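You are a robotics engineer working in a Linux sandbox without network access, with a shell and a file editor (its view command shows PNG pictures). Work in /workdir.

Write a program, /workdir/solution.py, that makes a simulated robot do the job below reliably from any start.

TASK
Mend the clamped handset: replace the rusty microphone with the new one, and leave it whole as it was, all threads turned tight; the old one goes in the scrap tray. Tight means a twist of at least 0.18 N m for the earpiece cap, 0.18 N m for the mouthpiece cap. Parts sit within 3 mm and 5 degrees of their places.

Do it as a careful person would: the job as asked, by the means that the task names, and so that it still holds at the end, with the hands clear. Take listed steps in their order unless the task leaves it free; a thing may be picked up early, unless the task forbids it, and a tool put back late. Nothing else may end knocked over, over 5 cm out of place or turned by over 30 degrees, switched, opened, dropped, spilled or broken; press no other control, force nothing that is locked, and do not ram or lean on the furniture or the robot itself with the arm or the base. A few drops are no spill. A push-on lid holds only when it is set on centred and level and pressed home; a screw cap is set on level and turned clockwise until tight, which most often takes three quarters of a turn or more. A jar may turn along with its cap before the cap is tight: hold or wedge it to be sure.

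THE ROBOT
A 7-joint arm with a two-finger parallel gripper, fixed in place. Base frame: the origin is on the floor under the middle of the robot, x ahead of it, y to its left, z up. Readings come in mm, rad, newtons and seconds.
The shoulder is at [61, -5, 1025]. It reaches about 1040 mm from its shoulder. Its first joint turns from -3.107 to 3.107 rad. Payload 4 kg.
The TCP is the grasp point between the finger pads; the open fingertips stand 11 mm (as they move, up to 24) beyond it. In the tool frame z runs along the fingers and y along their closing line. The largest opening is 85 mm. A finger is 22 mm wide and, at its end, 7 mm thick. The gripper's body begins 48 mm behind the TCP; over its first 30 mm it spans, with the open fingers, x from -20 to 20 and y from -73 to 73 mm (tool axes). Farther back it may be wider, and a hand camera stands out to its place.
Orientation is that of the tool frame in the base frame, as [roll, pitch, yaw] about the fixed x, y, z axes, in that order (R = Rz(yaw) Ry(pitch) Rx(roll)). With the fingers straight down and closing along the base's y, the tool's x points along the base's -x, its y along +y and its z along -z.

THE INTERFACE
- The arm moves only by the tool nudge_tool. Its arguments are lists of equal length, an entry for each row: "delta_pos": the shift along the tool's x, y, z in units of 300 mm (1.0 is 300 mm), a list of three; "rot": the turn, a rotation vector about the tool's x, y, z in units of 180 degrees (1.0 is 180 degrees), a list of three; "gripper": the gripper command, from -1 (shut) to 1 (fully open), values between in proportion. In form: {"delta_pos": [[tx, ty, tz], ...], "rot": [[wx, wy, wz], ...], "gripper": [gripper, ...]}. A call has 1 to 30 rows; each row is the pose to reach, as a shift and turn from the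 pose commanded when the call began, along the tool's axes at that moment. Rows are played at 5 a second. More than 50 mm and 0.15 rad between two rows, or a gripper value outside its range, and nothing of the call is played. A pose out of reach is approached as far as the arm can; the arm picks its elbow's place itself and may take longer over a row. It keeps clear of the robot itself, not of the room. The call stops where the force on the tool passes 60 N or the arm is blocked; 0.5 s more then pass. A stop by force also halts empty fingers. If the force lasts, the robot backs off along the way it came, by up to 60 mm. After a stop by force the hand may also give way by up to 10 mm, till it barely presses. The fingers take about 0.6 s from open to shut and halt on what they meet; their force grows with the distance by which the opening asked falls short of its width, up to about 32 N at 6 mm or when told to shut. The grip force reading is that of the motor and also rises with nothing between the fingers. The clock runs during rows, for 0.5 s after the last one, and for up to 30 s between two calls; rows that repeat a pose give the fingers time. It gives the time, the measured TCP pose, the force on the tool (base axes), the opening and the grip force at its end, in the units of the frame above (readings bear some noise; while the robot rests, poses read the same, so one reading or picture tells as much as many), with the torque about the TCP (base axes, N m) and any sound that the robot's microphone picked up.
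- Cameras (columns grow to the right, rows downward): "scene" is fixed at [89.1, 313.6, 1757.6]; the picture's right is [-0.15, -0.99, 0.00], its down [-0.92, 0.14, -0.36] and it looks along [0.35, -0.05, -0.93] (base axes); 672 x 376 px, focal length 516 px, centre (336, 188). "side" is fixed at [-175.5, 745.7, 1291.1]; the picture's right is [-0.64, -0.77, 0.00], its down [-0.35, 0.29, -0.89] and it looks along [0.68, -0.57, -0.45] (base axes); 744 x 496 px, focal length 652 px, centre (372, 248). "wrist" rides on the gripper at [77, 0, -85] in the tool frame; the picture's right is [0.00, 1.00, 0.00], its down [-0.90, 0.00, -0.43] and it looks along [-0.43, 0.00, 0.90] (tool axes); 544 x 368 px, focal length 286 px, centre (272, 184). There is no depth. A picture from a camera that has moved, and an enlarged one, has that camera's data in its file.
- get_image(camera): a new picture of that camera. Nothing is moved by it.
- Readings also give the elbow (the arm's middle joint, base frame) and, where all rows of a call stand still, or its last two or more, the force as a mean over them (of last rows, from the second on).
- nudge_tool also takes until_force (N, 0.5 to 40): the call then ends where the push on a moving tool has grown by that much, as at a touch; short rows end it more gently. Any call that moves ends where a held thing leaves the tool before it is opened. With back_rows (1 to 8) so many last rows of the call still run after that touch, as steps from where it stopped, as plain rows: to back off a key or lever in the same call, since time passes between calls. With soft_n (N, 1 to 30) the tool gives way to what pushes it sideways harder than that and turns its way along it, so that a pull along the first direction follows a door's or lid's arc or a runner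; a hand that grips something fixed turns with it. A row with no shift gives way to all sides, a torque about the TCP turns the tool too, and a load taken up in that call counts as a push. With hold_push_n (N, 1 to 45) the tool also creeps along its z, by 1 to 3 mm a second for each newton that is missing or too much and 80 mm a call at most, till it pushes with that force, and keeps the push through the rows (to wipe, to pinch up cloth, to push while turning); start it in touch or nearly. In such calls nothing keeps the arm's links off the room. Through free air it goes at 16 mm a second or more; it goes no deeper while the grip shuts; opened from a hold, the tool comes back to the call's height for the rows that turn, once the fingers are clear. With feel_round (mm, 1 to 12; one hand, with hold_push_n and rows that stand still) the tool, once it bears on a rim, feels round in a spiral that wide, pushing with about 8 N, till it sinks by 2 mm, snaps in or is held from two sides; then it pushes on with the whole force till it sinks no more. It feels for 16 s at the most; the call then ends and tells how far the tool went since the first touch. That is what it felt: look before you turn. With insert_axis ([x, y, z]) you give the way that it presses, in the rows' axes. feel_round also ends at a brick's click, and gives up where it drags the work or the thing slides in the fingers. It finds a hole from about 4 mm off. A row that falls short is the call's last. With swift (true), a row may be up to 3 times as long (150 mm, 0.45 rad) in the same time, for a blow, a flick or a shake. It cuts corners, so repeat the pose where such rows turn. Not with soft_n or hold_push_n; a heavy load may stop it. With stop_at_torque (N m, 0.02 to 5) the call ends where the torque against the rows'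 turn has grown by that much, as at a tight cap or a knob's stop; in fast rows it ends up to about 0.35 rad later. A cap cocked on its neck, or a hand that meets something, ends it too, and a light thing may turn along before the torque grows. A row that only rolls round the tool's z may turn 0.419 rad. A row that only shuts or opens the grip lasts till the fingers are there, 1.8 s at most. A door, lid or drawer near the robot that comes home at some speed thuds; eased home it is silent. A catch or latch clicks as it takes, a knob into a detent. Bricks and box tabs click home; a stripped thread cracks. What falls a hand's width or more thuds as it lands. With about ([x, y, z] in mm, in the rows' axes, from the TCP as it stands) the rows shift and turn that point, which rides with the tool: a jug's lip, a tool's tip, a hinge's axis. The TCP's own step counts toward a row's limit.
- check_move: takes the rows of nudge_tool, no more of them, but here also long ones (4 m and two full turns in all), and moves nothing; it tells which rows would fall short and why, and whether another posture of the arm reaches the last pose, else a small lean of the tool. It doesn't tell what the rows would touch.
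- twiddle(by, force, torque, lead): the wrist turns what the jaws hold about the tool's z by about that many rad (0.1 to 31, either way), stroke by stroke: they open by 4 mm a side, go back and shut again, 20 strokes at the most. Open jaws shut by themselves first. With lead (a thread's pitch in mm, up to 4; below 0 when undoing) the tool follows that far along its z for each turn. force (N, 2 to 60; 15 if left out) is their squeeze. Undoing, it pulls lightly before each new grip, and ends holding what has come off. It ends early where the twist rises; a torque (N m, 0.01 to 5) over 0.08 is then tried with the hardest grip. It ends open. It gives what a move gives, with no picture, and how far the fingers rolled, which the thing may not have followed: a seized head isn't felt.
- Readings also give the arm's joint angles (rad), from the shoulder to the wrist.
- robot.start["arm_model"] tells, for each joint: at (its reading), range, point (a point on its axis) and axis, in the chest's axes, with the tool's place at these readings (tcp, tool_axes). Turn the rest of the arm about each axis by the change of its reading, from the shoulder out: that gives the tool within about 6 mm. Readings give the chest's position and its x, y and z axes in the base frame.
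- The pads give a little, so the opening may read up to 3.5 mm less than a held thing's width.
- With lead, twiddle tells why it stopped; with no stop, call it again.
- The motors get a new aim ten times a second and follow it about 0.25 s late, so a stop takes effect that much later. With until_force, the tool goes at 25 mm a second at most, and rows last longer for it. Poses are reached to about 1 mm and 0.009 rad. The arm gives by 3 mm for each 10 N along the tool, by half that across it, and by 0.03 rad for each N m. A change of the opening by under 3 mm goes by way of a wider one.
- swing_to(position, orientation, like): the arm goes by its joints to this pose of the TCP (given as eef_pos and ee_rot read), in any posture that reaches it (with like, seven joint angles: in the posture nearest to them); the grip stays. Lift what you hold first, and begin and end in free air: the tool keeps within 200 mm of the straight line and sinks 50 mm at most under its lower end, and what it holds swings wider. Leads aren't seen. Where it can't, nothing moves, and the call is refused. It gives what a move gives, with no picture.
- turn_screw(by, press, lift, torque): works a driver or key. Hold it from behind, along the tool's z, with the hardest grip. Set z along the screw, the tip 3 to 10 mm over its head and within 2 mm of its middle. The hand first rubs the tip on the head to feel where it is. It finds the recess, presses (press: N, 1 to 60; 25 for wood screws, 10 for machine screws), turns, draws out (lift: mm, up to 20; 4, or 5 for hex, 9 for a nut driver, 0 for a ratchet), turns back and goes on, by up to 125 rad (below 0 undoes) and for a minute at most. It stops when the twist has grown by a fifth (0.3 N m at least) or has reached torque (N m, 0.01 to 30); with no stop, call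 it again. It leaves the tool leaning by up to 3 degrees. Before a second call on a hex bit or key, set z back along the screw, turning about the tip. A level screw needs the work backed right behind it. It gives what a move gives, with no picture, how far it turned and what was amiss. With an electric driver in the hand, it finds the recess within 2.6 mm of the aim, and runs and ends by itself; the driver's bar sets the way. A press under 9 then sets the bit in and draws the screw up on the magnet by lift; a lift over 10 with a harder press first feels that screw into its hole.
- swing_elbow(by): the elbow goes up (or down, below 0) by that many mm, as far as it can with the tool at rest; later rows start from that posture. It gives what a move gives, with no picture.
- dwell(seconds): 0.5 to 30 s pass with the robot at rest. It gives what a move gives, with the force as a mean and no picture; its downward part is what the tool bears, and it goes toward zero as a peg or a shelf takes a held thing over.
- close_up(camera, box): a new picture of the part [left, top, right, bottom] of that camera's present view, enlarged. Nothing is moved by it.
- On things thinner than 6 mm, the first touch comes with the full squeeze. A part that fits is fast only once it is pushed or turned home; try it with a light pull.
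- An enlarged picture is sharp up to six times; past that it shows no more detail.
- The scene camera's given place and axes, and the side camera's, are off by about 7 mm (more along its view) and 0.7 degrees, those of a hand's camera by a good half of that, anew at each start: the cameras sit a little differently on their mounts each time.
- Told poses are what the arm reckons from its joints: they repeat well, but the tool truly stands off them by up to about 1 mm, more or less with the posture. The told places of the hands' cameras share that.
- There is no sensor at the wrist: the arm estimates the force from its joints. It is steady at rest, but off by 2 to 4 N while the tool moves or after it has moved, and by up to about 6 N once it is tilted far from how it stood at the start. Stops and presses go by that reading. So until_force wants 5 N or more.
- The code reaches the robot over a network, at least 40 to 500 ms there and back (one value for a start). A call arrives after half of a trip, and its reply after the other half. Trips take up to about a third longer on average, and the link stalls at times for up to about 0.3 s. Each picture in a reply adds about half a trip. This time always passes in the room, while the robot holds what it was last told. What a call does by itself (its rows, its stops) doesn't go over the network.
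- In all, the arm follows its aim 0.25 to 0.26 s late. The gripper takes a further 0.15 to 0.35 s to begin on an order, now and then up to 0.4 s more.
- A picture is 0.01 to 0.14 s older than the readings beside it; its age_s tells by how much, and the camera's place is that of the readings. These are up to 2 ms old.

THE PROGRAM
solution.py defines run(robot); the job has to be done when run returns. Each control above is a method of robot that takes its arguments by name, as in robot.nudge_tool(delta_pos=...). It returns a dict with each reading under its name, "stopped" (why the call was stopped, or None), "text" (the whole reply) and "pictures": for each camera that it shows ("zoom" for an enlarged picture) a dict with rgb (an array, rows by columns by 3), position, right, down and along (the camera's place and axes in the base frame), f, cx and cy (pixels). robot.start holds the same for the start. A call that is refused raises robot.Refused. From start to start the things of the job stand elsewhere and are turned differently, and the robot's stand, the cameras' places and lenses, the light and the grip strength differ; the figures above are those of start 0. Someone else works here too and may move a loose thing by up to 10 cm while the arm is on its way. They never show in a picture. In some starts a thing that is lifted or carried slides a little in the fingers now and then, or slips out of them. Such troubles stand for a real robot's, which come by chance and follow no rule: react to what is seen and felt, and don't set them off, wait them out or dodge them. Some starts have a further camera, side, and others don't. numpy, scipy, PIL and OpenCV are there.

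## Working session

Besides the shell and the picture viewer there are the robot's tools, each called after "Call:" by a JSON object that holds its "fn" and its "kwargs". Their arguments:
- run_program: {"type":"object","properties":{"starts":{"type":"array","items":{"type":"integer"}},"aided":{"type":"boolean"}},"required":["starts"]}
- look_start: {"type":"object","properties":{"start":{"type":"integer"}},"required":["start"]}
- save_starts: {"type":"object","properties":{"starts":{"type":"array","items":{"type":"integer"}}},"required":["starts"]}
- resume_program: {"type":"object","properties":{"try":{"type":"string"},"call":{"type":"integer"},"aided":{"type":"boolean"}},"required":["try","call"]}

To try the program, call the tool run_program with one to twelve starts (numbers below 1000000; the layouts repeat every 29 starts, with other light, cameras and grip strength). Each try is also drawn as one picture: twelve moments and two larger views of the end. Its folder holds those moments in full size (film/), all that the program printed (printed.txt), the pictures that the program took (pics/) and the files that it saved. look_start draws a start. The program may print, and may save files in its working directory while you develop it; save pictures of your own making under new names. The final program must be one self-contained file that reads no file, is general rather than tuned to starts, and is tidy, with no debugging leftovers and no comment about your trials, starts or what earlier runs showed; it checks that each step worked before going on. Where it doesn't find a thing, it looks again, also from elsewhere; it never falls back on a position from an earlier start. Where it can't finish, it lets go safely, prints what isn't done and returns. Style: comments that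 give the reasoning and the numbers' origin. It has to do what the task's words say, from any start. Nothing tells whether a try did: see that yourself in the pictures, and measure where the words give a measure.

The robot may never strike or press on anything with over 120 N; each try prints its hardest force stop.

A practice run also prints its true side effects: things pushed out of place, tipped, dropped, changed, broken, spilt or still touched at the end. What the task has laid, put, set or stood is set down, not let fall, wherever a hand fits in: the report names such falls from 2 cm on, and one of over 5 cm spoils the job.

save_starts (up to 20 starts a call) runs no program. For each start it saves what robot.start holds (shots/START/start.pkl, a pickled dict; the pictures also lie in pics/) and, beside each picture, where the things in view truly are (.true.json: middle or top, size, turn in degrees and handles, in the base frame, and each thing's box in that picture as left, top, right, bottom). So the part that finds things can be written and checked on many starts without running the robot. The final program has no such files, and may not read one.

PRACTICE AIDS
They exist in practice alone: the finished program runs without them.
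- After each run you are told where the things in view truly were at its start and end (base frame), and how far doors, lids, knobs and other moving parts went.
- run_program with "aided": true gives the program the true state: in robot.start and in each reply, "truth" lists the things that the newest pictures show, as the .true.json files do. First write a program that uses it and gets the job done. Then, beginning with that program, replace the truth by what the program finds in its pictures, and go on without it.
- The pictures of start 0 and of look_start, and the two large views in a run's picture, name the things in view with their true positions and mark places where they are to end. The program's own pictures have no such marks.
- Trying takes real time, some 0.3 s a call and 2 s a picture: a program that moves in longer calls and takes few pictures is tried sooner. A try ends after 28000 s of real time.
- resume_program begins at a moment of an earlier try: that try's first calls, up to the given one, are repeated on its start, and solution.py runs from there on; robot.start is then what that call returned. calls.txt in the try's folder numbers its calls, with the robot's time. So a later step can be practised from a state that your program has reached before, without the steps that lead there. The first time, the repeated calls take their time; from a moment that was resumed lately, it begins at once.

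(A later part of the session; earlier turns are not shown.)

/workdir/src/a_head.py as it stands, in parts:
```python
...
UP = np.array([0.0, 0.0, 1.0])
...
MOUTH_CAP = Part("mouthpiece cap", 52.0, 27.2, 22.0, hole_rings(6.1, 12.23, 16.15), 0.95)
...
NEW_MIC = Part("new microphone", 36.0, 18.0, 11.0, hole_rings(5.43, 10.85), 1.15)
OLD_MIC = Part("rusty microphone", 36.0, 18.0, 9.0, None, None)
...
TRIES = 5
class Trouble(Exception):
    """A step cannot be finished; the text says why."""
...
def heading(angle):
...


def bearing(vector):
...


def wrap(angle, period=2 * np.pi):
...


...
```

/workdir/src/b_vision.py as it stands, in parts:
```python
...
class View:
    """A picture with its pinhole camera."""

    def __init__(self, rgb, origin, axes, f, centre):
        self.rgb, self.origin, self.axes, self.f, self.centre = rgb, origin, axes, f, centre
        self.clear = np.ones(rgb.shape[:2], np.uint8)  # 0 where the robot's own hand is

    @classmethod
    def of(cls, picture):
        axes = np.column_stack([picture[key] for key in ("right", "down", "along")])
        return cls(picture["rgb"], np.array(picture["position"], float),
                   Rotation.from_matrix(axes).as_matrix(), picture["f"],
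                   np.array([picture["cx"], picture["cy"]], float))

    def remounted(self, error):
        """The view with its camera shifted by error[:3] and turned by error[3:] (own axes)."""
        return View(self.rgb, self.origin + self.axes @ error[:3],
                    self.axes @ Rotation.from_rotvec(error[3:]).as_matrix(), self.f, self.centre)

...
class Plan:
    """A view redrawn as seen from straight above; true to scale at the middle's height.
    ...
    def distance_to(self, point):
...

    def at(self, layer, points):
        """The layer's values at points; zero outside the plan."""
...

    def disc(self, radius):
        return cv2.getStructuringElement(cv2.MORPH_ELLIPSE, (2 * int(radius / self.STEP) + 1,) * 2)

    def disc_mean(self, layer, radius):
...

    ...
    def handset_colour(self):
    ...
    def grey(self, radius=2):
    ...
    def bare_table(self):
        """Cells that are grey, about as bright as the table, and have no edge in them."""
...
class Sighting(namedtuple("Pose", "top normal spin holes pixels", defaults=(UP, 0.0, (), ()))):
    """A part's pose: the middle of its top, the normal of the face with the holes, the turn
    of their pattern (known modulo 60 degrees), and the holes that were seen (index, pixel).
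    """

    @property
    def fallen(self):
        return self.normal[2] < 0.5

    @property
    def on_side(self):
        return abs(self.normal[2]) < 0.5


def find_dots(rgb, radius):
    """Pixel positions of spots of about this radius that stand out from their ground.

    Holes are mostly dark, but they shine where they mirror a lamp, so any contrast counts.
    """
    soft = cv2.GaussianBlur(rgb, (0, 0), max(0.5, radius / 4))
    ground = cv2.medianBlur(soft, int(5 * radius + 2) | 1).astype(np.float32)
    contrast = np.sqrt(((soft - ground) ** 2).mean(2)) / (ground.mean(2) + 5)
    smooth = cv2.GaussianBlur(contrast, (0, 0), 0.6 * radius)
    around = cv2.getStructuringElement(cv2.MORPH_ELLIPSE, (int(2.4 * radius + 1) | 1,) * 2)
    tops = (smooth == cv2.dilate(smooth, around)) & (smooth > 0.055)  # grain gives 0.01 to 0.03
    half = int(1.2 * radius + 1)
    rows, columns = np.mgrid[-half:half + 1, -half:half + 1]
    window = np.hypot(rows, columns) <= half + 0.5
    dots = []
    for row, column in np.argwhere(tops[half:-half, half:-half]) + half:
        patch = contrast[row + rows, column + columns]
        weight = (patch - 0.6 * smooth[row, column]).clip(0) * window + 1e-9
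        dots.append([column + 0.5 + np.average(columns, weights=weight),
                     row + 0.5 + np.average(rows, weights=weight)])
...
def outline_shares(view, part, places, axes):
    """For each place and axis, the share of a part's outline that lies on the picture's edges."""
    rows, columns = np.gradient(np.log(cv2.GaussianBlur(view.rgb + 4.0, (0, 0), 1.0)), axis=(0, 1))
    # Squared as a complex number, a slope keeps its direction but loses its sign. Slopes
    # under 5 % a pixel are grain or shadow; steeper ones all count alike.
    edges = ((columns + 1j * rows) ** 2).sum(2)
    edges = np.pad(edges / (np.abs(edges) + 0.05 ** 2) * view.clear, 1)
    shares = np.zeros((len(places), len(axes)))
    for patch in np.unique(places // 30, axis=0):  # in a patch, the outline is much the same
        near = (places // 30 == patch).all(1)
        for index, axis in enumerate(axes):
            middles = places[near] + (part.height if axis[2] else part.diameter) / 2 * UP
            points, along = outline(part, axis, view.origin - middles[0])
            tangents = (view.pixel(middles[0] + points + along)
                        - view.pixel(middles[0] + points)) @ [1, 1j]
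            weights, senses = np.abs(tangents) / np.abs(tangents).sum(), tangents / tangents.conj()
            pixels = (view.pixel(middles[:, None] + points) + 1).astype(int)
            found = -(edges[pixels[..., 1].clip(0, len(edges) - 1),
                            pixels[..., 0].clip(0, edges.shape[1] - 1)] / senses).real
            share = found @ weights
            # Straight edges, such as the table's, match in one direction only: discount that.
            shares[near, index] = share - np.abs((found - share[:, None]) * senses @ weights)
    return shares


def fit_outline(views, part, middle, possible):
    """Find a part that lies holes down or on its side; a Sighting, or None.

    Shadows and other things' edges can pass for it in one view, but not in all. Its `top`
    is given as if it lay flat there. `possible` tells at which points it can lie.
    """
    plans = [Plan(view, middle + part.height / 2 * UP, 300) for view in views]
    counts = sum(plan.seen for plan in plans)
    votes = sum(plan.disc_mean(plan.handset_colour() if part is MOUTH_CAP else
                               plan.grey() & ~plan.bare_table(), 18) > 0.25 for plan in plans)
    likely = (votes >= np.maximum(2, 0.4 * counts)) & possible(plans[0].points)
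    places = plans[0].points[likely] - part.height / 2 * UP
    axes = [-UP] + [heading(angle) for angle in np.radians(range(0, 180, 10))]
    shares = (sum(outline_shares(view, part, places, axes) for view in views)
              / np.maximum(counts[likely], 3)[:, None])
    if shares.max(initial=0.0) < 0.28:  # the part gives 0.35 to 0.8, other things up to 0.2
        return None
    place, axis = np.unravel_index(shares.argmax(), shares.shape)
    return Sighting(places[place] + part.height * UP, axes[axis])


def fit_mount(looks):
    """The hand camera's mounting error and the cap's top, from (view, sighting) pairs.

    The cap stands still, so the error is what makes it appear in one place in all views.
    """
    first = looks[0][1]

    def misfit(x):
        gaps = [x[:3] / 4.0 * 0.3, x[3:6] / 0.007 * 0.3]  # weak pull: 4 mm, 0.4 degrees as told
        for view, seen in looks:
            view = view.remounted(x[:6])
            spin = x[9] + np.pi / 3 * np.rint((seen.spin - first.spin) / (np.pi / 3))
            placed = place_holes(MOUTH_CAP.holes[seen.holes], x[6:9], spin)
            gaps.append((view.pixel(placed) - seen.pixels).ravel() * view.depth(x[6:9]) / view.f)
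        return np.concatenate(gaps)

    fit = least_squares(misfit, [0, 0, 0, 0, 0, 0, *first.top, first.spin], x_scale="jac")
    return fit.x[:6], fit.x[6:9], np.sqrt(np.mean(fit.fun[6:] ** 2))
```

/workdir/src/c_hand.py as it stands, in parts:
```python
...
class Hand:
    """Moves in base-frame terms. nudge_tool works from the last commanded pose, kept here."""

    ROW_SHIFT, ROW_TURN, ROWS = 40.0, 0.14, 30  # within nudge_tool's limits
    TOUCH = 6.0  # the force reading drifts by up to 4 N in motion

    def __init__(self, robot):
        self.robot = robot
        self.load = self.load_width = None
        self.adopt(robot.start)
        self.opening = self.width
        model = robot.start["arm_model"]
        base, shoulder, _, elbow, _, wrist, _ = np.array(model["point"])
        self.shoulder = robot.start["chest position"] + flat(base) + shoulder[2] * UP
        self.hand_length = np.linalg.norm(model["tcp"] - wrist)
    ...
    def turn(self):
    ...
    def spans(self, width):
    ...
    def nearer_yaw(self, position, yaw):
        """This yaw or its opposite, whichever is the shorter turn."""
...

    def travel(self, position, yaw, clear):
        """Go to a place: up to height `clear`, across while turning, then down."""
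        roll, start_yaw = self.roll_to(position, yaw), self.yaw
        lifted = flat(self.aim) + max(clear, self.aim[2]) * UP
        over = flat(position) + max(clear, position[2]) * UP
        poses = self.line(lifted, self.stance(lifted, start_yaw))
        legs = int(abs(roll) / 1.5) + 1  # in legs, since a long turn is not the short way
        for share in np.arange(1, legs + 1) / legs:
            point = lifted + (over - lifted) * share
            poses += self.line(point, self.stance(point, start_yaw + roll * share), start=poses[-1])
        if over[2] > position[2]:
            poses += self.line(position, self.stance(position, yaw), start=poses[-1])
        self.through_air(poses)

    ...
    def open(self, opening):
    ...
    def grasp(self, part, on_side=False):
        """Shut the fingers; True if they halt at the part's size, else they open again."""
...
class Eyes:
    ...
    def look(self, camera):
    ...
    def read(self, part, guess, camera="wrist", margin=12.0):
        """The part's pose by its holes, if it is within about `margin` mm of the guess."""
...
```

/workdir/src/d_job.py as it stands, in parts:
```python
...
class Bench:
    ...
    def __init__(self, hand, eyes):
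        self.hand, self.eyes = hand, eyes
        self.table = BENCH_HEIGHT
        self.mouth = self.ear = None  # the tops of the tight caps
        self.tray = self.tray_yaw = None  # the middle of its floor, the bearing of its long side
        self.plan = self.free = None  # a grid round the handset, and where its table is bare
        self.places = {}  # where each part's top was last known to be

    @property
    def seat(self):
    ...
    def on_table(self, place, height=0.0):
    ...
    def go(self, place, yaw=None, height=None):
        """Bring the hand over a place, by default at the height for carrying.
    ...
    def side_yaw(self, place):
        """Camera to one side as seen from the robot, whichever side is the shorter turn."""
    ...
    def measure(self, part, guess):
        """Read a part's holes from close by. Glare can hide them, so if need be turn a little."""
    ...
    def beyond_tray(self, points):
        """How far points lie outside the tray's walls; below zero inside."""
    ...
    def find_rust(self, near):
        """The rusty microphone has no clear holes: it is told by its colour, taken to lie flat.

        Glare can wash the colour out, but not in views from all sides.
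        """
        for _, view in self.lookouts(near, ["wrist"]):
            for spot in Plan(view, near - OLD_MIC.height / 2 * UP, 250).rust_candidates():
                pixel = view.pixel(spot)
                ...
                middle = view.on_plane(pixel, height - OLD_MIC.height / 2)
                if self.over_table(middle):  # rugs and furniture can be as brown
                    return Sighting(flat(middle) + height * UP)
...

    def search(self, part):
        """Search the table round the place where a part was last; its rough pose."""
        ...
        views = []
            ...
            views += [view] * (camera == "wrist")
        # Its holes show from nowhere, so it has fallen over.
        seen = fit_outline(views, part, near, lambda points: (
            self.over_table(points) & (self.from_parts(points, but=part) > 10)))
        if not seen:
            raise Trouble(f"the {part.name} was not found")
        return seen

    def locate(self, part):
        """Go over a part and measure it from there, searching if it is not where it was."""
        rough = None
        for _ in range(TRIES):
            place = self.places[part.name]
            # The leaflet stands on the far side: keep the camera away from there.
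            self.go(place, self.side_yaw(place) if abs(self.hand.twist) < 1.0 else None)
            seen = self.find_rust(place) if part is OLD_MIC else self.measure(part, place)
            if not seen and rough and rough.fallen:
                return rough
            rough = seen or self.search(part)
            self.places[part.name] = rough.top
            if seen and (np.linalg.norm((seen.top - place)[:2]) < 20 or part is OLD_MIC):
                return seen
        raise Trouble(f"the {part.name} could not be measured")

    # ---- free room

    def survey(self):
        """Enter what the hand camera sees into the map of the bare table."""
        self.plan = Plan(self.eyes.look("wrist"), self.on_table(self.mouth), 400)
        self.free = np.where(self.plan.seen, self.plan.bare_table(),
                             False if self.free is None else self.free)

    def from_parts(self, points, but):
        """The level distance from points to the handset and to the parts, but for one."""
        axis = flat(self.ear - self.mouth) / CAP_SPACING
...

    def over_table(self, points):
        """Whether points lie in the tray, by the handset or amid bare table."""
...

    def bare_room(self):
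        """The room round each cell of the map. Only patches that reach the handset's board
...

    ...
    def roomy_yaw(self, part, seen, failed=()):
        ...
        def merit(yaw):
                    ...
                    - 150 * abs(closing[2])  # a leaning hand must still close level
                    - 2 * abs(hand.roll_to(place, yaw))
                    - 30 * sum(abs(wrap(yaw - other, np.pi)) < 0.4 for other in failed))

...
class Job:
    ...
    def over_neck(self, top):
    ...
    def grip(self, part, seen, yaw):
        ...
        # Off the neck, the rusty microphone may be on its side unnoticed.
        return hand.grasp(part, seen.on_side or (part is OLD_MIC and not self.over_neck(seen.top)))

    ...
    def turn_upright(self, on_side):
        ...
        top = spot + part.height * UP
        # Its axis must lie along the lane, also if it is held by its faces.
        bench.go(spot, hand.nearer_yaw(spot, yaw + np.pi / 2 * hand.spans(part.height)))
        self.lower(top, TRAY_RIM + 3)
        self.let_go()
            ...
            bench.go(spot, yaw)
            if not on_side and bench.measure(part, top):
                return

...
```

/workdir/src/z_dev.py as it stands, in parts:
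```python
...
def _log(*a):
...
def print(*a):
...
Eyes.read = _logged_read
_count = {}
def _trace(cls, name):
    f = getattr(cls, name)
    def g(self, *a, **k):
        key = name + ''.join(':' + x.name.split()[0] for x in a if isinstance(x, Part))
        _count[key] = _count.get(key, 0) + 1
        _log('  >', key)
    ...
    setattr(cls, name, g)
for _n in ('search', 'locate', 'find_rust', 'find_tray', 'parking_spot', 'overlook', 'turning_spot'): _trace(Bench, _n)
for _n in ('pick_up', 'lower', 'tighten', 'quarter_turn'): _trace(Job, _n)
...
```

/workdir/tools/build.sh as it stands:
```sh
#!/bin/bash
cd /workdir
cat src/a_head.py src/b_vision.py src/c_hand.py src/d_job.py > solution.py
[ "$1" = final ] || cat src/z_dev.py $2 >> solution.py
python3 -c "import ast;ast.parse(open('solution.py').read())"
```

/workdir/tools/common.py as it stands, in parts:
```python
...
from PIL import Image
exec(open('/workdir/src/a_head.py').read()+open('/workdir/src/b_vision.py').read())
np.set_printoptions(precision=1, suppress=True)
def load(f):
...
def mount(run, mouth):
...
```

View /tmp/m.png

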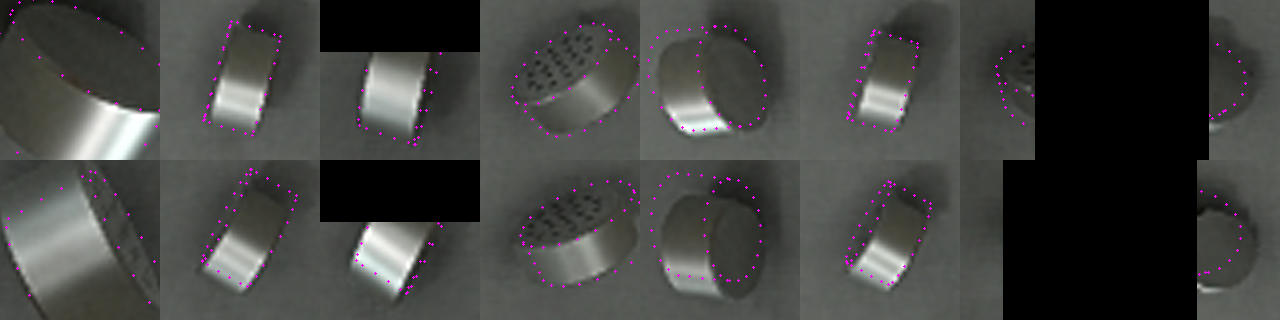

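```bash
cd /workdir && cat > tools/outl.py <<'E'
exec(open('/workdir/tools/common.py').read())
from scipy.ndimage import maximum_filter
fs10=sorted(glob.glob('runs/017_start10/pics/*_wrist.png'))
last=lambda r: sorted(glob.glob('runs/'+r+'/pics/*_wrist.png'))[-8:]
cases=[('014_start10',MOUTH_CAP,(303,308),(442,378),last('014_start10')),('014_start11',MOUTH_CAP,(512,141),(619,272),last('014_start11')),('014_start12',NEW_MIC,(477,229),(548,272),last('014_start12')),('014_start13',NEW_MIC,(509,341),(583,378),last('014_start13')),
('017_start10',NEW_MIC,(580,326),(442,378),fs10[-17:-9]),('017_start10',NEW_MIC,(580,326),(442,378),fs10[-8:])]
for run,part,xy,mouth,files in cases:
    err,top,mis=mount('runs/'+run,mouth); z=top[2]-77.2
    views=[load(f).remounted(err) for f in files]
    c=np.array([*xy,z]); m=np.array([*mouth,z]); ax=heading(3*np.pi/4)
    plans=[Plan(v,c+part.height/2*UP,250) for v in views]; pl=plans[0]
    off=(pl.points-m)*(1,1,0); poss=np.linalg.norm(off-(off@ax).clip(0,150)[...,None]*ax,axis=2)>36
    free=sum(p.bare_table() for p in plans)>=2
    poss&=(pl.disc_mean(free,45)>0.25)
    counts=sum(p.seen for p in plans)
    votes=sum(p.disc_mean(p.handset_colour() if part is MOUTH_CAP else p.grey()&~p.bare_table(),18)>0.25 for p in plans)
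    likely=(votes>=np.maximum(2,0.4*counts))&poss
    places=pl.points[likely]-part.height/2*UP
    axes=[-UP]+[heading(a) for a in np.radians(range(0,180,10))]
    L=[]
    for v in views:
        layer=np.zeros(likely.shape+(19,),np.float32); layer[likely]=outline_shares(v,part,places,axes); L.append(layer)
    near=pl.distance_to(c)<25
    for slack in (0,2,4,6):
        S=sum(cv2.dilate(l,pl.disc(slack)) for l in L)/np.maximum(counts,3)[...,None]
        a=S[near]; b=S[~near]; i,j=np.unravel_index(a.argmax(),a.shape); k=np.unravel_index(b.argmax(),b.shape)[0]
        print(run,slack,likely.sum(),'flat %.2f side %.2f'%(a[:,0].max(),a[:,1:].max()),(pl.points[near][i]-c)[:2],j*10-10,'other %.2f'%b.max(),pl.points[~near][k][:2])
E
python3 tools/outl.py
```

```text
014_start10 0 998 flat 0.18 side 0.45 [ 0. -2.] 60 other 0.10 [293. 472.]
014_start10 2 998 flat 0.25 side 0.57 [ 2. -2.] 60 other 0.15 [291. 476.]
014_start10 4 998 flat 0.33 side 0.61 [ 0. -2.] 60 other 0.19 [297. 470.]
014_start10 6 998 flat 0.36 side 0.61 [-2. -4.] 60 other 0.21 [297. 470.]
014_start11 0 978 flat 0.66 side 0.20 [0. 0.] -10 other 0.09 [504. 167.]
014_start11 2 978 flat 0.71 side 0.26 [0. 2.] -10 other 0.13 [504. 165.]
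014_start11 4 978 flat 0.72 side 0.29 [0. 0.] -10 other 0.18 [530. 121.]
014_start11 6 978 flat 0.72 side 0.31 [ 0. -2.] -10 other 0.19 [528. 121.]
014_start12 0 13827 flat 0.54 side 0.16 [0. 2.] -10 other 0.19 [635. 333.]
014_start12 2 13827 flat 0.68 side 0.24 [-2.  2.] -10 other 0.20 [633. 333.]
014_start12 4 13827 flat 0.71 side 0.29 [-4.  0.] -10 other 0.22 [313. 131.]
014_start12 6 13827 flat 0.71 side 0.32 [-4. -2.] -10 other 0.24 [323. 127.]
014_start13 0 11046 flat 0.21 side 0.38 [ 0. -2.] 140 other 0.11 [271. 111.]
014_start13 2 11046 flat 0.29 side 0.46 [-2. -2.] 140 other 0.17 [615. 357.]
014_start13 4 11046 flat 0.35 side 0.48 [-2. -4.] 140 other 0.21 [623. 355.]
014_start13 6 11046 flat 0.38 side 0.48 [-2. -6.] 140 other 0.23 [619. 353.]
017_start10 0 9566 flat 0.32 side 0.29 [ 4. -2.] -10 other 0.11 [530. 434.]
017_start10 2 9566 flat 0.41 side 0.44 [2. 0.] 100 other 0.15 [456. 326.]
017_start10 4 9566 flat 0.47 side 0.51 [2. 0.] 100 other 0.20 [600. 310.]
017_start10 6 9566 flat 0.48 side 0.52 [2. 0.] 100 other 0.26 [604. 318.]
017_start10 0 9433 flat 0.26 side 0.31 [8. 0.] 90 other 0.12 [498. 372.]
017_start10 2 9433 flat 0.30 side 0.44 [6. 2.] 90 other 0.20 [454. 324.]
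017_start10 4 9433 flat 0.39 side 0.47 [8. 2.] 90 other 0.24 [454. 324.]
017_start10 6 9433 flat 0.43 side 0.52 [4. 4.] 90 other 0.26 [456. 326.]
```

```bash
cd /workdir && python3 - <<'E'
p='src/b_vision.py'; s=open(p).read()
old=s[s.index('def fit_outline('):s.index('def fit_mount(')]
new='''def fit_outline(views, part, middle, reach, possible):
    """Find a part that lies holes down or on its side; a Sighting, or None.

    Shadows and other things' edges can pass for it in one view, but not in all. Its `top`
    is given as if it lay flat there. `possible` tells at which points it can lie.
    """
    plans = [Plan(view, middle + part.height / 2 * UP, reach) for view in views]
    points, counts = plans[0].points, sum(plan.seen for plan in plans)
    votes = sum(plan.disc_mean(plan.handset_colour() if part is MOUTH_CAP else
                               plan.grey() & ~plan.bare_table(), 18) > 0.25 for plan in plans)
    likely = (votes >= np.maximum(2, 0.4 * counts)) & possible(points)
    axes = [-UP] + [heading(angle) for angle in np.radians(range(0, 180, 10))]
    total = np.zeros((*likely.shape, len(axes)))
    for view in views:
        shares = np.zeros_like(total)
        shares[likely] = outline_shares(view, part, points[likely] - part.height / 2 * UP, axes)
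        # A view is true to about 1 % of its distance.
        total += cv2.dilate(shares, Plan.disc(0.011 * (view.origin - middle)[2]))
    total = cv2.blur(total / np.maximum(counts, 3)[..., None], (3, 3))
    if total.max() < 0.3:  # the part gives 0.4 to 0.8, other things up to 0.22
        return None
    row, column, axis = np.unravel_index(total.argmax(), total.shape)
    return Sighting(points[row, column] + part.height / 2 * UP, axes[axis])


'''
s=s.replace(old,new)
s=s.replace('''    def disc(self, radius):
        return cv2.getStructuringElement(cv2.MORPH_ELLIPSE, (2 * int(radius / self.STEP) + 1,) * 2)
''','''    @classmethod
    def disc(cls, radius):
        return cv2.getStructuringElement(cv2.MORPH_ELLIPSE, (2 * int(radius / cls.STEP) + 1,) * 2)
''')
open(p,'w').write(s)

p='src/d_job.py'; s=open(p).read()
s=s.replace('''        self.places = {}  # where each part's top was last known to be
''','''        self.places = {}  # where each part's top was last known to be
        self.fallen = set()  # the parts that were last seen holes down or on their side
''')
old=s[s.index('        # Its holes show from nowhere'):s.index('    # ---- free room')]
new='''        # Its holes show from nowhere, so it has fallen over.
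        self.fallen.add(part.name)
        seen = fit_outline(views, part, near, 300, lambda points: self.may_lie(part, points))
        if not seen:
            raise Trouble(f"the {part.name} was not found")
        return seen

    def examine(self, part, place):
        """A fallen part's pose, from three views that keep the camera away from the leaflet."""
        views = []
        for twist in np.copysign([0.9, 1.9, 2.9], self.hand.twist):
            self.go(place, bearing(place) + twist)
            views.append(self.eyes.look("wrist"))
        return fit_outline(views, part, self.on_table(place), 50,
                           lambda points: self.may_lie(part, points))

    def locate(self, part):
        """Go over a part and measure it from there, searching if it is not where it was."""
        for _ in range(TRIES):
            place = self.places[part.name]
            # The leaflet stands on the far side: keep the camera away from there.
            self.go(place, self.side_yaw(place) if abs(self.hand.twist) < 1.0 else None)
            seen = self.find_rust(place) if part is OLD_MIC else self.measure(part, place)
            if seen:
                self.fallen.discard(part.name)
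            elif part.name in self.fallen:
                seen = self.examine(part, place)
            self.places[part.name] = (seen or self.search(part)).top
            if seen and (np.linalg.norm((seen.top - place)[:2]) < 20 or part is OLD_MIC):
                return seen
        raise Trouble(f"the {part.name} could not be measured")

'''
s=s.replace(old,new)
old=s[s.index('    def over_table(self, points):'):s.index('    def bare_room(self):')]
new='''    def may_lie(self, part, points):
        """Whether points are off the other parts, and in the tray, by them or amid bare table."""
        apart = self.from_parts(points, part)
        return (apart > 0) & ((self.beyond_tray(points) < 0) | (apart < 25)
                              | (self.plan.at(self.plan.disc_mean(self.free, 45), points) > 0.25))

'''
s=s.replace(old,new)
s=s.replace("if self.over_table(middle):  # rugs","if self.may_lie(OLD_MIC, middle):  # rugs")
s=s.replace("return hand.grasp(part, seen.on_side or (part is OLD_MIC and not self.over_neck(seen.top)))","return hand.grasp(part, seen.fallen or (part is OLD_MIC and not self.over_neck(seen.top)))")
s=s.replace('''        # Its axis must lie along the lane, also if it is held by its faces.
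        bench.go(spot, hand.nearer_yaw(spot, yaw + np.pi / 2 * hand.spans(part.height)))
''','''        by_faces = hand.spans(part.height)
        on_side = on_side or by_faces
        # Its axis must come to lie along the lane.
        bench.go(spot, hand.nearer_yaw(spot, yaw + by_faces * np.pi / 2))
''')
s=s.replace("if not on_side and bench.measure(part, top):","if bench.measure(part, top):")
open(p,'w').write(s)
p='src/z_dev.py'; s=open(p).read()
s=s.replace("'turning_spot')","'turning_spot', 'examine')")
s=s.replace("_count = {}\n","""_count = {}
_unravel = cv2.blur
def _blur(a, k):
    r = _unravel(a, k); _log('      outline flat %.2f side %.2f' % (r[..., 0].max(), r[..., 1:].max())); return r
cv2.blur = _blur
""")
open(p,'w').write(s)
E
tools/build.sh dev src/z_fall.py
```

```text
(no output)
```

Call:
{"fn": "run_program", "kwargs": {"starts": [10,12,13,5], "aided": true}}

```text
start 10: the program ran to its end; ended at 891 s after 607 calls; force stops 0; side effects: none; picture: runs/018_start10/film.png
truly, at the start (base frame, mm): new microphone middle [400.0, 270.0, 749.0], turned -117.0 degrees; earpiece cap middle [336.0, 484.0, 802.0], turned -45.0 degrees; mouthpiece cap middle [442.0, 378.0, 803.0], turned -45.0 degrees; scrap tray top [235.0, 374.0, 744.0], turned 158.0 degrees; scrap tray middle [235.0, 374.0, 755.0], turned -22.0 degrees
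truly, at the end (base frame, mm): new microphone middle [442.0, 379.0, 802.0], turned -13.0 degrees; earpiece cap middle [336.0, 484.0, 802.0], turned -55.0 degrees; mouthpiece cap middle [442.0, 378.0, 803.0], turned -100.0 degrees; rusty microphone middle [235.0, 373.0, 753.0], turned -45.0 degrees; scrap tray top [235.0, 374.0, 744.0], turned 158.0 degrees; handset leaflet middle [457.0, 629.0, 873.0], turned -46.0 degrees; scrap tray middle [235.0, 374.0, 755.0], turned -22.0 degrees; pocket router middle [201.0, 774.0, 768.0], turned -45.0 degrees; blue plug middle [119.0, 701.0, 744.0], turned -45.0 degrees; blue lead middle [16.0, 639.0, 742.0]; blue plug middle [79.0, 741.0, 744.0], turned -45.0 degrees
LAID new microphone side [359.92 326.05 740.33]
test; looking for it
LAID mouthpiece cap upside down [621.92 372.05 740.33]
test; looking for it
t=891.2 calls=607 overlook=16 find_tray=1 search:new=2 parking_spot=2 locate:mouthpiece=9 pick_up:mouthpiece=4 lower=11 locate:rusty=2 find_rust=2 pick_up:rusty=1 locate:new=4 pick_up:new=3 turning_spot:new=2 quarter_turn:new=2 examine:new=1 turning_spot:mouthpiece=2 quarter_turn:mouthpiece=4 search:mouthpiece=1 examine:mouthpiece=1 tighten:mouthpiece=1 tighten:earpiece=1 locate:earpiece=2

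start 12: the program ran to its end; ended at 1029 s after 609 calls; force stops 0; side effects: none; picture: runs/018_start12/film.png
truly, at the start (base frame, mm): new microphone middle [418.0, 211.0, 749.0], turned -127.0 degrees; earpiece cap middle [442.0, 378.0, 802.0], turned -45.0 degrees; mouthpiece cap middle [548.0, 272.0, 803.0], turned -45.0 degrees; scrap tray top [305.0, 297.0, 744.0], turned 140.0 degrees; scrap tray middle [305.0, 297.0, 755.0], turned -40.0 degrees; blue lead middle [122.0, 533.0, 742.0]; blue plug middle [225.0, 595.0, 744.0], turned -45.0 degrees; pocket router middle [307.0, 668.0, 768.0], turned -45.0 degrees; blue plug middle [185.0, 635.0, 744.0], turned -45.0 degrees; handset leaflet middle [596.0, 544.0, 873.0], turned -58.0 degrees; travel speaker middle [232.0, 734.0, 775.0], turned -45.0 degrees; green plug middle [136.0, 684.0, 744.0], turned -45.0 degrees
truly, at the end (base frame, mm): new microphone middle [548.0, 273.0, 802.0], turned -134.0 degrees; earpiece cap middle [442.0, 378.0, 802.0], turned -48.0 degrees; mouthpiece cap middle [548.0, 272.0, 803.0], turned -82.0 degrees; rusty microphone middle [304.0, 297.0, 753.0], turned -48.0 degrees; scrap tray top [305.0, 297.0, 744.0], turned 140.0 degrees; handset leaflet middle [596.0, 544.0, 873.0], turned -58.0 degrees; scrap tray middle [305.0, 297.0, 755.0], turned -40.0 degrees; pocket router middle [307.0, 668.0, 768.0], turned -45.0 degrees; blue plug middle [225.0, 595.0, 744.0], turned -45.0 degrees; television power button middle [690.0, 690.0, 1060.0], slid to -0.0 (shut 0.0, open 2.0); blue lead middle [122.0, 533.0, 742.0]; blue plug middle [185.0, 635.0, 744.0], turned -45.0 degrees
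truly, parts that move: television power button slides from 0 (shut) to 2 (open) mm: -0 at the start, -0 to -0 on the way, -0 at the end
LAID new microphone side [617.78 128.57 739.71]
test; looking for it
LAID mouthpiece cap upside down [647.78 204.57 739.71]
test; looking for it
t=1029.2 calls=609 overlook=16 find_tray=1 search:new=2 parking_spot=2 locate:mouthpiece=9 pick_up:mouthpiece=4 lower=10 locate:rusty=2 find_rust=2 pick_up:rusty=1 locate:new=4 pick_up:new=3 turning_spot:new=2 quarter_turn:new=4 examine:new=1 turning_spot:mouthpiece=2 quarter_turn:mouthpiece=4 search:mouthpiece=1 examine:mouthpiece=1 tighten:mouthpiece=1 tighten:earpiece=1 locate:earpiece=2

start 13: the program ran to its end; ended at 588 s after 409 calls; force stops 0; side effects: none; picture: runs/018_start13/film.png
truly, at the start (base frame, mm): new microphone middle [407.0, 340.0, 749.0], turned 59.0 degrees; earpiece cap middle [477.0, 484.0, 802.0], turned -45.0 degrees; mouthpiece cap middle [583.0, 378.0, 803.0], turned -45.0 degrees; scrap tray top [313.0, 513.0, 744.0], turned 173.0 degrees; scrap tray middle [313.0, 513.0, 755.0], turned -7.0 degrees; blue lead middle [158.0, 639.0, 742.0]
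truly, at the end (base frame, mm): new microphone middle [584.0, 378.0, 802.0], turned 75.0 degrees; earpiece cap middle [477.0, 484.0, 802.0], turned -45.0 degrees; mouthpiece cap middle [545.0, 170.0, 766.0], turned -59.0 degrees; rusty microphone middle [313.0, 512.0, 753.0], turned -45.0 degrees; scrap tray top [313.0, 514.0, 744.0], turned 173.0 degrees
truly, parts that move: television power button slides from 0 (shut) to 2 (open) mm: -0 at the start, -0 to -0 on the way, -0 at the end
LAID new microphone upside down [527.24 204.05 739.51]
test; looking for it
Stopped: the arm was stopped on its way: out of reach. Not done: screw the mouthpiece cap on tight; make sure that the earpiece cap is tight
t=587.4 calls=409 overlook=9 find_tray=1 search:new=2 parking_spot=2 locate:mouthpiece=3 pick_up:mouthpiece=2 lower=9 locate:rusty=2 find_rust=2 pick_up:rusty=1 locate:new=4 pick_up:new=3 turning_spot:new=2 quarter_turn:new=4 examine:new=1 turning_spot:mouthpiece=1 quarter_turn:mouthpiece=1

start 5: the program ran to its end; ended at 1023 s after 610 calls; force stops 0; side effects: none; picture: runs/018_start5/film.png
truly, at the start (base frame, mm): new microphone middle [551.0, 212.0, 749.0], turned -1.0 degrees; earpiece cap middle [513.0, 520.0, 802.0], turned -45.0 degrees; mouthpiece cap middle [619.0, 414.0, 803.0], turned -45.0 degrees; scrap tray top [335.0, 478.0, 744.0], turned 115.0 degrees; scrap tray middle [335.0, 478.0, 755.0], turned -65.0 degrees; blue lead middle [193.0, 674.0, 742.0]; green lead middle [105.0, 763.0, 742.0]
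truly, at the end (base frame, mm): new microphone middle [619.0, 414.0, 802.0], turned 46.0 degrees; earpiece cap middle [513.0, 520.0, 802.0], turned -50.0 degrees; mouthpiece cap middle [619.0, 414.0, 803.0], turned -39.0 degrees; rusty microphone middle [335.0, 478.0, 753.0], turned -45.0 degrees; scrap tray top [335.0, 478.0, 744.0], turned 115.0 degrees; handset leaflet middle [723.0, 656.0, 873.0], turned -29.0 degrees; scrap tray middle [335.0, 478.0, 755.0], turned -65.0 degrees; pocket router middle [378.0, 809.0, 768.0], turned -45.0 degrees; blue plug middle [295.0, 737.0, 744.0], turned -45.0 degrees; television power button middle [761.0, 831.0, 1060.0], slid to -0.0 (shut 0.0, open 2.0); blue lead middle [193.0, 674.0, 742.0]; blue plug middle [256.0, 776.0, 744.0], turned -45.0 degrees
truly, parts that move: television power button slides from 0 (shut) to 2 (open) mm: -0 at the start, -0 to -0 on the way, -0 at the end
LAID new microphone side [668.49 333.67 740.09]
test; looking for it
LAID mouthpiece cap upside down [442.49 391.67 740.09]
test; looking for it
t=1023.2 calls=610 overlook=16 find_tray=1 search:new=2 parking_spot=2 locate:mouthpiece=9 pick_up:mouthpiece=4 lower=10 locate:rusty=2 find_rust=2 pick_up:rusty=1 locate:new=4 pick_up:new=3 turning_spot:new=2 quarter_turn:new=4 examine:new=1 turning_spot:mouthpiece=2 quarter_turn:mouthpiece=4 search:mouthpiece=1 examine:mouthpiece=1 tighten:mouthpiece=1 tighten:earpiece=1 locate:earpiece=2
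```

```bash
cd /workdir && grep -h -E "outline|LAID|< examine|< turning" runs/018_start*/log.txt | cut -c1-130; tail -22 runs/018_start13/log.txt | cut -c1-260
```

```text
  < turning_spot:new (array([121.92, 562.05, 740.33]), np.float64(-0.33952968845948683))
LAID new microphone side [359.92 326.05 740.33]
      outline flat 0.34 side 0.37
      outline flat 0.26 side 0.39
  < examine:new (array([358.3 , 327.8 , 758.33]), array([0.94, 0.34, 0.  ]))
  < turning_spot:new (array([121.92, 562.05, 740.33]), np.float64(-0.33952968845948683))
  < turning_spot:mouthpiece (array([409.92, 178.05, 740.33]), np.float64(2.016664801732858))
LAID mouthpiece cap upside down [621.92 372.05 740.33]
      outline flat 0.71 side 0.31
      outline flat 0.64 side 0.26
  < examine:mouthpiece (array([623.3 , 372.6 , 767.53]), array([-0., -0., -1.]))
  < turning_spot:mouthpiece (array([409.92, 178.05, 740.33]), np.float64(2.016664801732858))
  < turning_spot:new (array([251.78, 512.57, 739.71]), np.float64(-0.5854751958720352))
LAID new microphone side [617.78 128.57 739.71]
      outline flat 0.29 side 0.36
      outline flat 0.28 side 0.40
  < examine:new (array([620.2 , 129.9 , 757.71]), array([-0.5 ,  0.87,  0.  ]))
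  < turning_spot:new (array([251.78, 512.57, 739.71]), np.float64(-0.5854751958720352))
  < turning_spot:mouthpiece (array([499.78,  48.57, 739.71]), np.float64(-1.3708733592694837))
LAID mouthpiece cap upside down [647.78 204.57 739.71]
      outline flat 0.78 side 0.36
      outline flat 0.62 side 0.24
  < examine:mouthpiece (array([648.9 , 203.8 , 766.91]), array([-0., -0., -1.]))
  < turning_spot:mouthpiece (array([499.78,  48.57, 739.71]), np.float64(-1.3708733592694837))
  < turning_spot:new (array([319.24, 370.05, 739.51]), np.float64(-0.21029997569964698))
LAID new microphone upside down [527.24 204.05 739.51]
      outline flat 0.65 side 0.31
      outline flat 0.50 side 0.20
  < examine:new (array([526.6 , 202.8 , 757.51]), array([-0., -0., -1.]))
  < turning_spot:new (array([319.24, 370.05, 739.51]), np.float64(-0.21029997569964698))
  < turning_spot:mouthpiece (array([543.24, 170.05, 739.51]), np.float64(-1.2574975268962447))
  < turning_spot:new (array([626.49, 213.67, 740.09]), np.float64(1.6367007038055807))
LAID new microphone side [668.49 333.67 740.09]
      outline flat 0.36 side 0.43
      outline flat 0.24 side 0.30
  < examine:new (array([669.2 , 332.8 , 758.09]), array([-0.5 ,  0.87,  0.  ]))
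  < turning_spot:new (array([626.49, 213.67, 740.09]), np.float64(1.6367007038055807))
  < turning_spot:mouthpiece (array([546.49, 229.67, 740.09]), np.float64(-1.243092561985063))
LAID mouthpiece cap upside down [442.49 391.67 740.09]
      outline flat 0.67 side 0.28
      outline flat 0.62 side 0.25
  < examine:mouthpiece (array([443.4 , 392.6 , 767.29]), array([-0., -0., -1.]))
  < turning_spot:mouthpiece (array([538.49, 245.67, 740.09]), np.float64(-1.243092561985063))
      TRUE mouthpiece cap [731.0, 371.0, 853.0] -72.0 81
Stopped: the arm was stopped on its way: out of reach. Not done: screw the mouthpiece cap on tight; make sure that the earpiece cap is tight
   #400 nudge t574.6 p[544.0, 170.4, 866.8] y-2.597 w52.1 g37.3 Fz-0.3 Tz0.02 j7 -2.101   
      TRUE mouthpiece cap [544.0, 170.0, 868.0] -59.0 90
  > lower
   #401 close_up {'camera': 'wrist', 'box': [172, 168, 372, 368]}
      read mouthpiece cap [544.  170.4 867.7] -> None
   #402 nudge t576.8 p[544.2, 170.2, 791.4] y-2.597 w52.1 g38.0 Fz0.6 Tz0.1 j7 -2.049   
      TRUE mouthpiece cap [544.0, 170.0, 792.0] -59.0 89
   #403 close_up {'camera': 'wrist', 'box': [172, 168, 372, 368]}
      read mouthpiece cap [544.2 170.2 792.3] -> None
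   #404 nudge t580.4 p[545.1, 169.7, 765.5] y-2.597 w52.1 g38.0 Fz1.9 Tz0.09 j7 -2.028 {'until_force': 6.0} stopped in row 13: the force on the tool changed by as much as was asked; the commanded po 
      TRUE mouthpiece cap [545.0, 170.0, 766.0] -59.0 89
   #405 nudge t581.8 p[544.7, 170.1, 765.5] y-2.595 w52.1 g37.7 Fz1.9 Tz0.09 j7 -2.03 {'until_force': 6.0} stopped in row 3: the force on the tool changed by as much as was asked; the commanded pos 
   #406 close_up {'camera': 'wrist', 'box': [172, 168, 372, 368]}
      read mouthpiece cap [544.7 170.1 766.4] -> None
  < lower -0.7534905194651174
   #407 nudge t583.9 p[545.0, 169.8, 765.5] y-2.597 w66.4 g0.0 Fz0.6 Tz0.1 j7 -2.03   
      TRUE mouthpiece cap [545.0, 170.0, 766.0] -59.0 90
   #408 nudge t585.5 p[544.6, 169.9, 799.6] y-2.597 w66.4 g0.0 Fz0.2 Tz-0.14 j7 -2.054   
   #409 nudge t587.4 p[545.3, 171.3, 970.2] y-2.595 w66.4 g0.1 Fz1.3 Tz-0.1 j7 -2.199   
t=587.4 calls=409 overlook=9 find_tray=1 search:new=2 parking_spot=2 locate:mouthpiece=3 pick_up:mouthpiece=2 lower=9 locate:rusty=2 find_rust=2 pick_up:rusty=1 locate:new=4 pick_up:new=3 turning_spot:new=2 quarter_turn:new=4 examine:new=1 turning_spot:mouthpi
```

```bash
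cd /workdir && tail -32 runs/018_start13/log.txt | head -11 | cut -c1-360; grep -h "out of reach" runs/*/log.txt runs/*/printed.txt | cut -c1-300 | sort | uniq | head
```

```text
   #396 nudge t566.2 p[542.9, 169.9, 765.8] y-1.258 w52.1 g37.8 Fz1.5 Tz0.21 j7 -0.874   
      TRUE mouthpiece cap [543.0, 170.0, 766.0] 18.0 90
   #397 nudge t570.1 p[731.5, 371.6, 866.6] y-2.662 w52.1 g37.5 Fz2.1 Tz-0.02 j7 -2.978   
      TRUE mouthpiece cap [732.0, 371.0, 867.0] -73.0 79
  > lower
   #398 close_up {'camera': 'wrist', 'box': [172, 168, 372, 368]}
      TRUE mouthpiece cap [731.0, 372.0, 868.0] -73.0 79
      read mouthpiece cap [731.35 371.52 867.49] -> None
   #399 nudge t571.8 p[730.9, 371.5, 852.6] y-2.664 w52.1 g37.7 Fz1.3 Tz0.04 j7 -3.047   {'out of reach, approached as far as the arm can': 'row 1 (row 1: joint 7 at its end (1 is at the shoulder); short by 8.0 mm and 0.017 rad)'}
      TEXT out of reach, approached as far as the arm can: row 1 (row 1: joint 7 at its end (1 is at the shoulder); short by 8.0 mm and 0.017 rad)
      TRUE mouthpiece cap [731.0, 371.0, 853.0] -72.0 81
                  + (self.reply["stopped"] or "out of reach"))
      TEXT out of reach, approached as far as the arm can: row 1 (row 1: joint 7 at its end (1 is at the shoulder); short by 8.0 mm and 0.017 rad)
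      TEXT out of reach, approached as far as the arm can: row 14 (row 14: joint 4 at its end (1 is at the shoulder); short by 11.0 mm and 0.017 rad)
   #399 nudge t571.8 p[730.9, 371.5, 852.6] y-2.664 w52.1 g37.7 Fz1.3 Tz0.04 j7 -3.047   {'out of reach, approached as far as the arm can': 'row 1 (row 1: joint 7 at its end (1 is at the shoulder); short by 8.0 mm and 0.017 rad)'}
   #4 nudge t6.3 p[603.2, 431.0, 962.7] y2.199 w85.1 g0.1 Fz1.8 Tz-0.08 j7 1.536   {'out of reach, approached as far as the arm can': 'row 14 (row 14: joint 4 at its end (1 is at the shoulder); short by 11.0 mm and 0.017 rad)'}
<run_path>.Trouble: the arm was stopped on its way: out of reach
Stopped: the arm was stopped on its way: out of reach. Not done: screw the mouthpiece cap on tight; make sure that the earpiece cap is tight
move t 27.5 p [507.7, 302.0, 855.0] e [-5.3 -6.  -2. ] [ 226   -1 -890] yaw -1.672 F [-0.5, -0.6, -0.2] T [0.11, 0.08, -0.07] w 85.3 g 0.1 j7 3.061  {'out of reach, approached as far as the arm can': 'row 6 (row 6: joint 7 at its end (1 is at the shoulder); short by 1.0 mm and 0.122 rad)'}
move t 28.8 p [507.7, 302.1, 855.3] e [-5.3 -5.9 -1.7] [  204   200 -2453] yaw -1.674 F [-0.2, -0.7, -0.3] T [0.15, 0.04, -0.1] w 85.3 g 0.1 j7 3.06  {'out of reach, approached as far as the arm can': 'row 1 (row 1: joint 7 at its end (1 is at the shoulder); short by 0.0 mm and 0.14 rad)'}
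move t 30.3 p [507.4, 230.6, 854.6] e [-5.6 -6.4 -2.4] [ 234    4 -934] yaw -1.717 F [1.5, -0.7, 1.1] T [0.12, 0.2, -0.01] w 85.1 g 0.1 j7 3.06  {'out of reach, approached as far as the arm can': 'row 6 (row 6: joint 7 at its end (1 is at the shoulder); short by 2.0 mm and 0.157 rad)'}
```

```bash
cd /workdir && python3 - <<'E'
p='src/c_hand.py'; s=open(p).read()
old=s[s.index('    @property\n    def twist(self):'):s.index('    def travel(self, position')]
new='''    @property
    def twist(self):
        """How far the camera is turned from pointing away from the robot.

        The last joint is then at its middle, and its reading tells the side near half a turn.
        """
        joint = self.reply["joint angles"][6]
        return joint + wrap(self.yaw - bearing(self.aim) - joint)

    def easy_yaw(self, position):
        """The yaw at a place that needs the least turning of the wrist."""
        return bearing(position) + np.clip(self.twist, -self.TWIST, self.TWIST)

    def roll_to(self, position, yaw):
        """The turn about the vertical that ends at `yaw` without passing the last joint's end."""
        return (wrap(yaw - bearing(position)) - self.twist
                + wrap(bearing(position) - bearing(self.aim)))

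    def effort(self, position, yaw):
        """The size of that turn; endless if the last joint might not get there."""
        reachable = abs(wrap(yaw - bearing(position))) < self.TWIST + 0.01
        return abs(self.roll_to(position, yaw)) if reachable else np.inf

    def nearer_yaw(self, position, yaw):
        """This yaw or its opposite, whichever is the easier to turn to."""
        return min(yaw, yaw + np.pi, key=lambda option: self.effort(position, option))

'''
s=s.replace(old,new)
s=s.replace('''    TOUCH = 6.0  # the force reading drifts by up to 4 N in motion
''','''    TOUCH = 6.0  # the force reading drifts by up to 4 N in motion
    TWIST = 2.85  # the last joint's range is 3.05 either way
''')
open(p,'w').write(s)
p='src/d_job.py'; s=open(p).read()
s=s.replace("- 2 * abs(hand.roll_to(place, yaw))","- 2 * hand.effort(place, yaw)")
s=s.replace("np.copysign([0.9, 1.9, 2.9], self.hand.twist)","np.copysign([0.9, 1.9, Hand.TWIST], self.hand.twist)")
open(p,'w').write(s)
E
cat > tools/outl3.py <<'E'
exec(open('/workdir/tools/common.py').read())
import re
base=open('/workdir/src/b_vision.py').read()
base=base.replace("    if total.max() < 0.3:","    print(' flat %.2f side %.2f'%(total[...,0].max(),total[...,1:].max()),end='')\n    if total.max() < -1:")
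cases=[('018_start10',NEW_MIC,(358,327),(442,378)),('018_start12',NEW_MIC,(619,129),(548,272)),('018_start5',NEW_MIC,(669,333),(619,414)),('018_start13',NEW_MIC,(527,203),(583,378)),('018_start5',MOUTH_CAP,(443,392),(619,414))]
data=[]
for run,part,xy,mouth in cases:
    err,top,mis=mount('runs/'+run,mouth); z=top[2]-77.2; c=np.array([*xy,z])
    vs=[load(f).remounted(err) for f in sorted(glob.glob('runs/'+run+'/pics/*_wrist.png'))]
    k=[i for i in range(2,len(vs)) if all(abs(np.linalg.norm((v.origin-c)[:2])-77)<25 and v.origin[2]<970 for v in vs[i-2:i+1]) and np.linalg.norm(vs[i].origin-vs[i-1].origin)>40 and np.linalg.norm(vs[i-2].origin-vs[i-1].origin)>40][0]
    far=[v for v in vs[:k] if v.origin[2]>1100][-7:]
    data.append((run,part.name,c,np.array([*mouth,z]),vs[k-2:k+1],far))
for sig,thr in [(None,None),(1.0,0.035),(1.4,0.035),(1.4,0.02),(1.0,0.02),(2.0,0.02)]:
    src=base
    if sig:
        src=src.replace("    rows, columns = np.gradient(np.log(cv2.GaussianBlur(view.rgb + 4.0, (0, 0), 1.0)), axis=(0, 1))","    mm=(view.origin[2]-740)/view.f\n    rows, columns = np.gradient(np.log(cv2.GaussianBlur(view.rgb + 4.0, (0, 0), %f/mm)), mm, axis=(0, 1))"%sig).replace("0.05 ** 2","%f ** 2"%thr)
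    exec(src); print('sigma',sig,thr)
    for run,name,c,m,vs,far in data:
        part=NEW_MIC if 'new' in name else MOUTH_CAP
        ax=heading(3*np.pi/4)
        def poss(P):
            off=(P-m)*(1,1,0); return np.linalg.norm(off-(off@ax).clip(0,150)[...,None]*ax,axis=2)>26
        print('  ',run,name[:3],end='')
        s=fit_outline(vs,part,c,24,poss); print('',(s.top-c)[:2],int(np.degrees(bearing(s.normal))),end=' | other')
        fit_outline(vs,part,c,110,lambda P:poss(P)&(np.linalg.norm((P-c)[...,:2],axis=2)>35)); print(' | far',end='')
        fit_outline(far,part,c,24,poss);print(' | other',end='')
        fit_outline(far,part,c,130,lambda P:poss(P)&(np.linalg.norm((P-c)[...,:2],axis=2)>35)); print()
E
python3 tools/outl3.py
```

```text
sigma None None
   018_start10 new flat 0.27 side 0.37 [2. 0.] 20 | other flat 0.07 side 0.13 | far flat 0.38 side 0.41 | other flat 0.11 side 0.23
   018_start12 new flat 0.29 side 0.37 [0. 0.] 119 | other flat 0.12 side 0.15 | far flat 0.31 side 0.37 | other flat 0.15 side 0.27
   018_start5 new flat 0.25 side 0.29 [4. 2.] 119 | other flat 0.09 side 0.12 | far flat 0.42 side 0.49 | other flat 0.20 side 0.23
   018_start13 new flat 0.53 side 0.19 [0. 0.] -180 | other flat 0.18 side 0.16 | far flat 0.69 side 0.26 | other flat 0.15 side 0.30
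   018_start5 mou flat 0.68 side 0.25 [0. 0.] -180 | other flat 0.00 side 0.06 | far flat 0.69 side 0.28 | other flat 0.10 side 0.12
sigma 1.0 0.035
   018_start10 new flat 0.35 side 0.42 [2. 0.] 20 | other flat 0.07 side 0.16 | far flat 0.35 side 0.45 | other flat 0.13 side 0.22
   018_start12 new flat 0.40 side 0.44 [0. 0.] 119 | other flat 0.18 side 0.20 | far flat 0.32 side 0.39 | other flat 0.13 side 0.26
   018_start5 new flat 0.33 side 0.38 [0. 0.] 119 | other flat 0.10 side 0.19 | far flat 0.38 side 0.52 | other flat 0.23 side 0.24
   018_start13 new flat 0.64 side 0.24 [0. 0.] -180 | other flat 0.19 side 0.18 | far flat 0.76 side 0.25 | other flat 0.16 side 0.30
   018_start5 mou flat 0.80 side 0.30 [0. 0.] -180 | other flat 0.00 side 0.06 | far flat 0.70 side 0.29 | other flat 0.11 side 0.12
sigma 1.4 0.035
   018_start10 new flat 0.34 side 0.40 [0. 0.] 20 | other flat 0.08 side 0.16 | far flat 0.37 side 0.42 | other flat 0.11 side 0.22
   018_start12 new flat 0.37 side 0.43 [2. 2.] 119 | other flat 0.19 side 0.22 | far flat 0.31 side 0.37 | other flat 0.15 side 0.27
   018_start5 new flat 0.34 side 0.38 [0. 0.] 119 | other flat 0.09 side 0.20 | far flat 0.40 side 0.50 | other flat 0.20 side 0.24
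   018_start13 new flat 0.68 side 0.23 [0. 0.] -180 | other flat 0.16 side 0.18 | far flat 0.69 side 0.25 | other flat 0.15 side 0.29
   018_start5 mou flat 0.78 side 0.30 [0. 0.] -180 | other flat 0.00 side 0.06 | far flat 0.69 side 0.28 | other flat 0.10 side 0.12
sigma 1.4 0.02
   018_start10 new flat 0.40 side 0.46 [0. 0.] 20 | other flat 0.10 side 0.21 | far flat 0.44 side 0.46 | other flat 0.13 side 0.23
   018_start12 new flat 0.44 side 0.50 [2. 2.] 119 | other flat 0.23 side 0.24 | far flat 0.39 side 0.41 | other flat 0.18 side 0.30
   018_start5 new flat 0.39 side 0.45 [0. 0.] 119 | other flat 0.11 side 0.23 | far flat 0.49 side 0.55 | other flat 0.25 side 0.27
   018_start13 new flat 0.73 side 0.28 [0. 0.] -180 | other flat 0.18 side 0.20 | far flat 0.74 side 0.28 | other flat 0.18 side 0.33
   018_start5 mou flat 0.84 side 0.33 [0. 0.] -180 | other flat 0.00 side 0.05 | far flat 0.76 side 0.32 | other flat 0.12 side 0.14
sigma 1.0 0.02
   018_start10 new flat 0.40 side 0.46 [0. 2.] 20 | other flat 0.10 side 0.21 | far flat 0.42 side 0.47 | other flat 0.15 side 0.23
   018_start12 new flat 0.47 side 0.49 [2. 2.] 119 | other flat 0.21 side 0.22 | far flat 0.40 side 0.43 | other flat 0.16 side 0.30
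   018_start5 new flat 0.38 side 0.44 [-2. -2.] 119 | other flat 0.11 side 0.21 | far flat 0.45 side 0.56 | other flat 0.26 side 0.25
   018_start13 new flat 0.67 side 0.27 [0. 0.] -180 | other flat 0.20 side 0.20 | far flat 0.80 side 0.29 | other flat 0.18 side 0.31
   018_start5 mou flat 0.85 side 0.34 [0. 0.] -180 | other flat 0.00 side 0.06 | far flat 0.76 side 0.34 | other flat 0.13 side 0.14
sigma 2.0 0.02
   018_start10 new flat 0.37 side 0.40 [0. 0.] 20 | other flat 0.10 side 0.23 | far flat 0.44 side 0.40 | other flat 0.13 side 0.23
   018_start12 new flat 0.41 side 0.47 [2. 2.] 119 | other flat 0.27 side 0.26 | far flat 0.38 side 0.39 | other flat 0.19 side 0.31
   018_start5 new flat 0.37 side 0.39 [0. 0.] 119 | other flat 0.12 side 0.23 | far flat 0.51 side 0.49 | other flat 0.23 side 0.30
   018_start13 new flat 0.74 side 0.26 [-2.  2.] -180 | other flat 0.20 side 0.21 | far flat 0.73 side 0.29 | other flat 0.20 side 0.31
   018_start5 mou flat 0.79 side 0.33 [0. 0.] -180 | other flat 0.00 side 0.05 | far flat 0.72 side 0.31 | other flat 0.12 side 0.13
```

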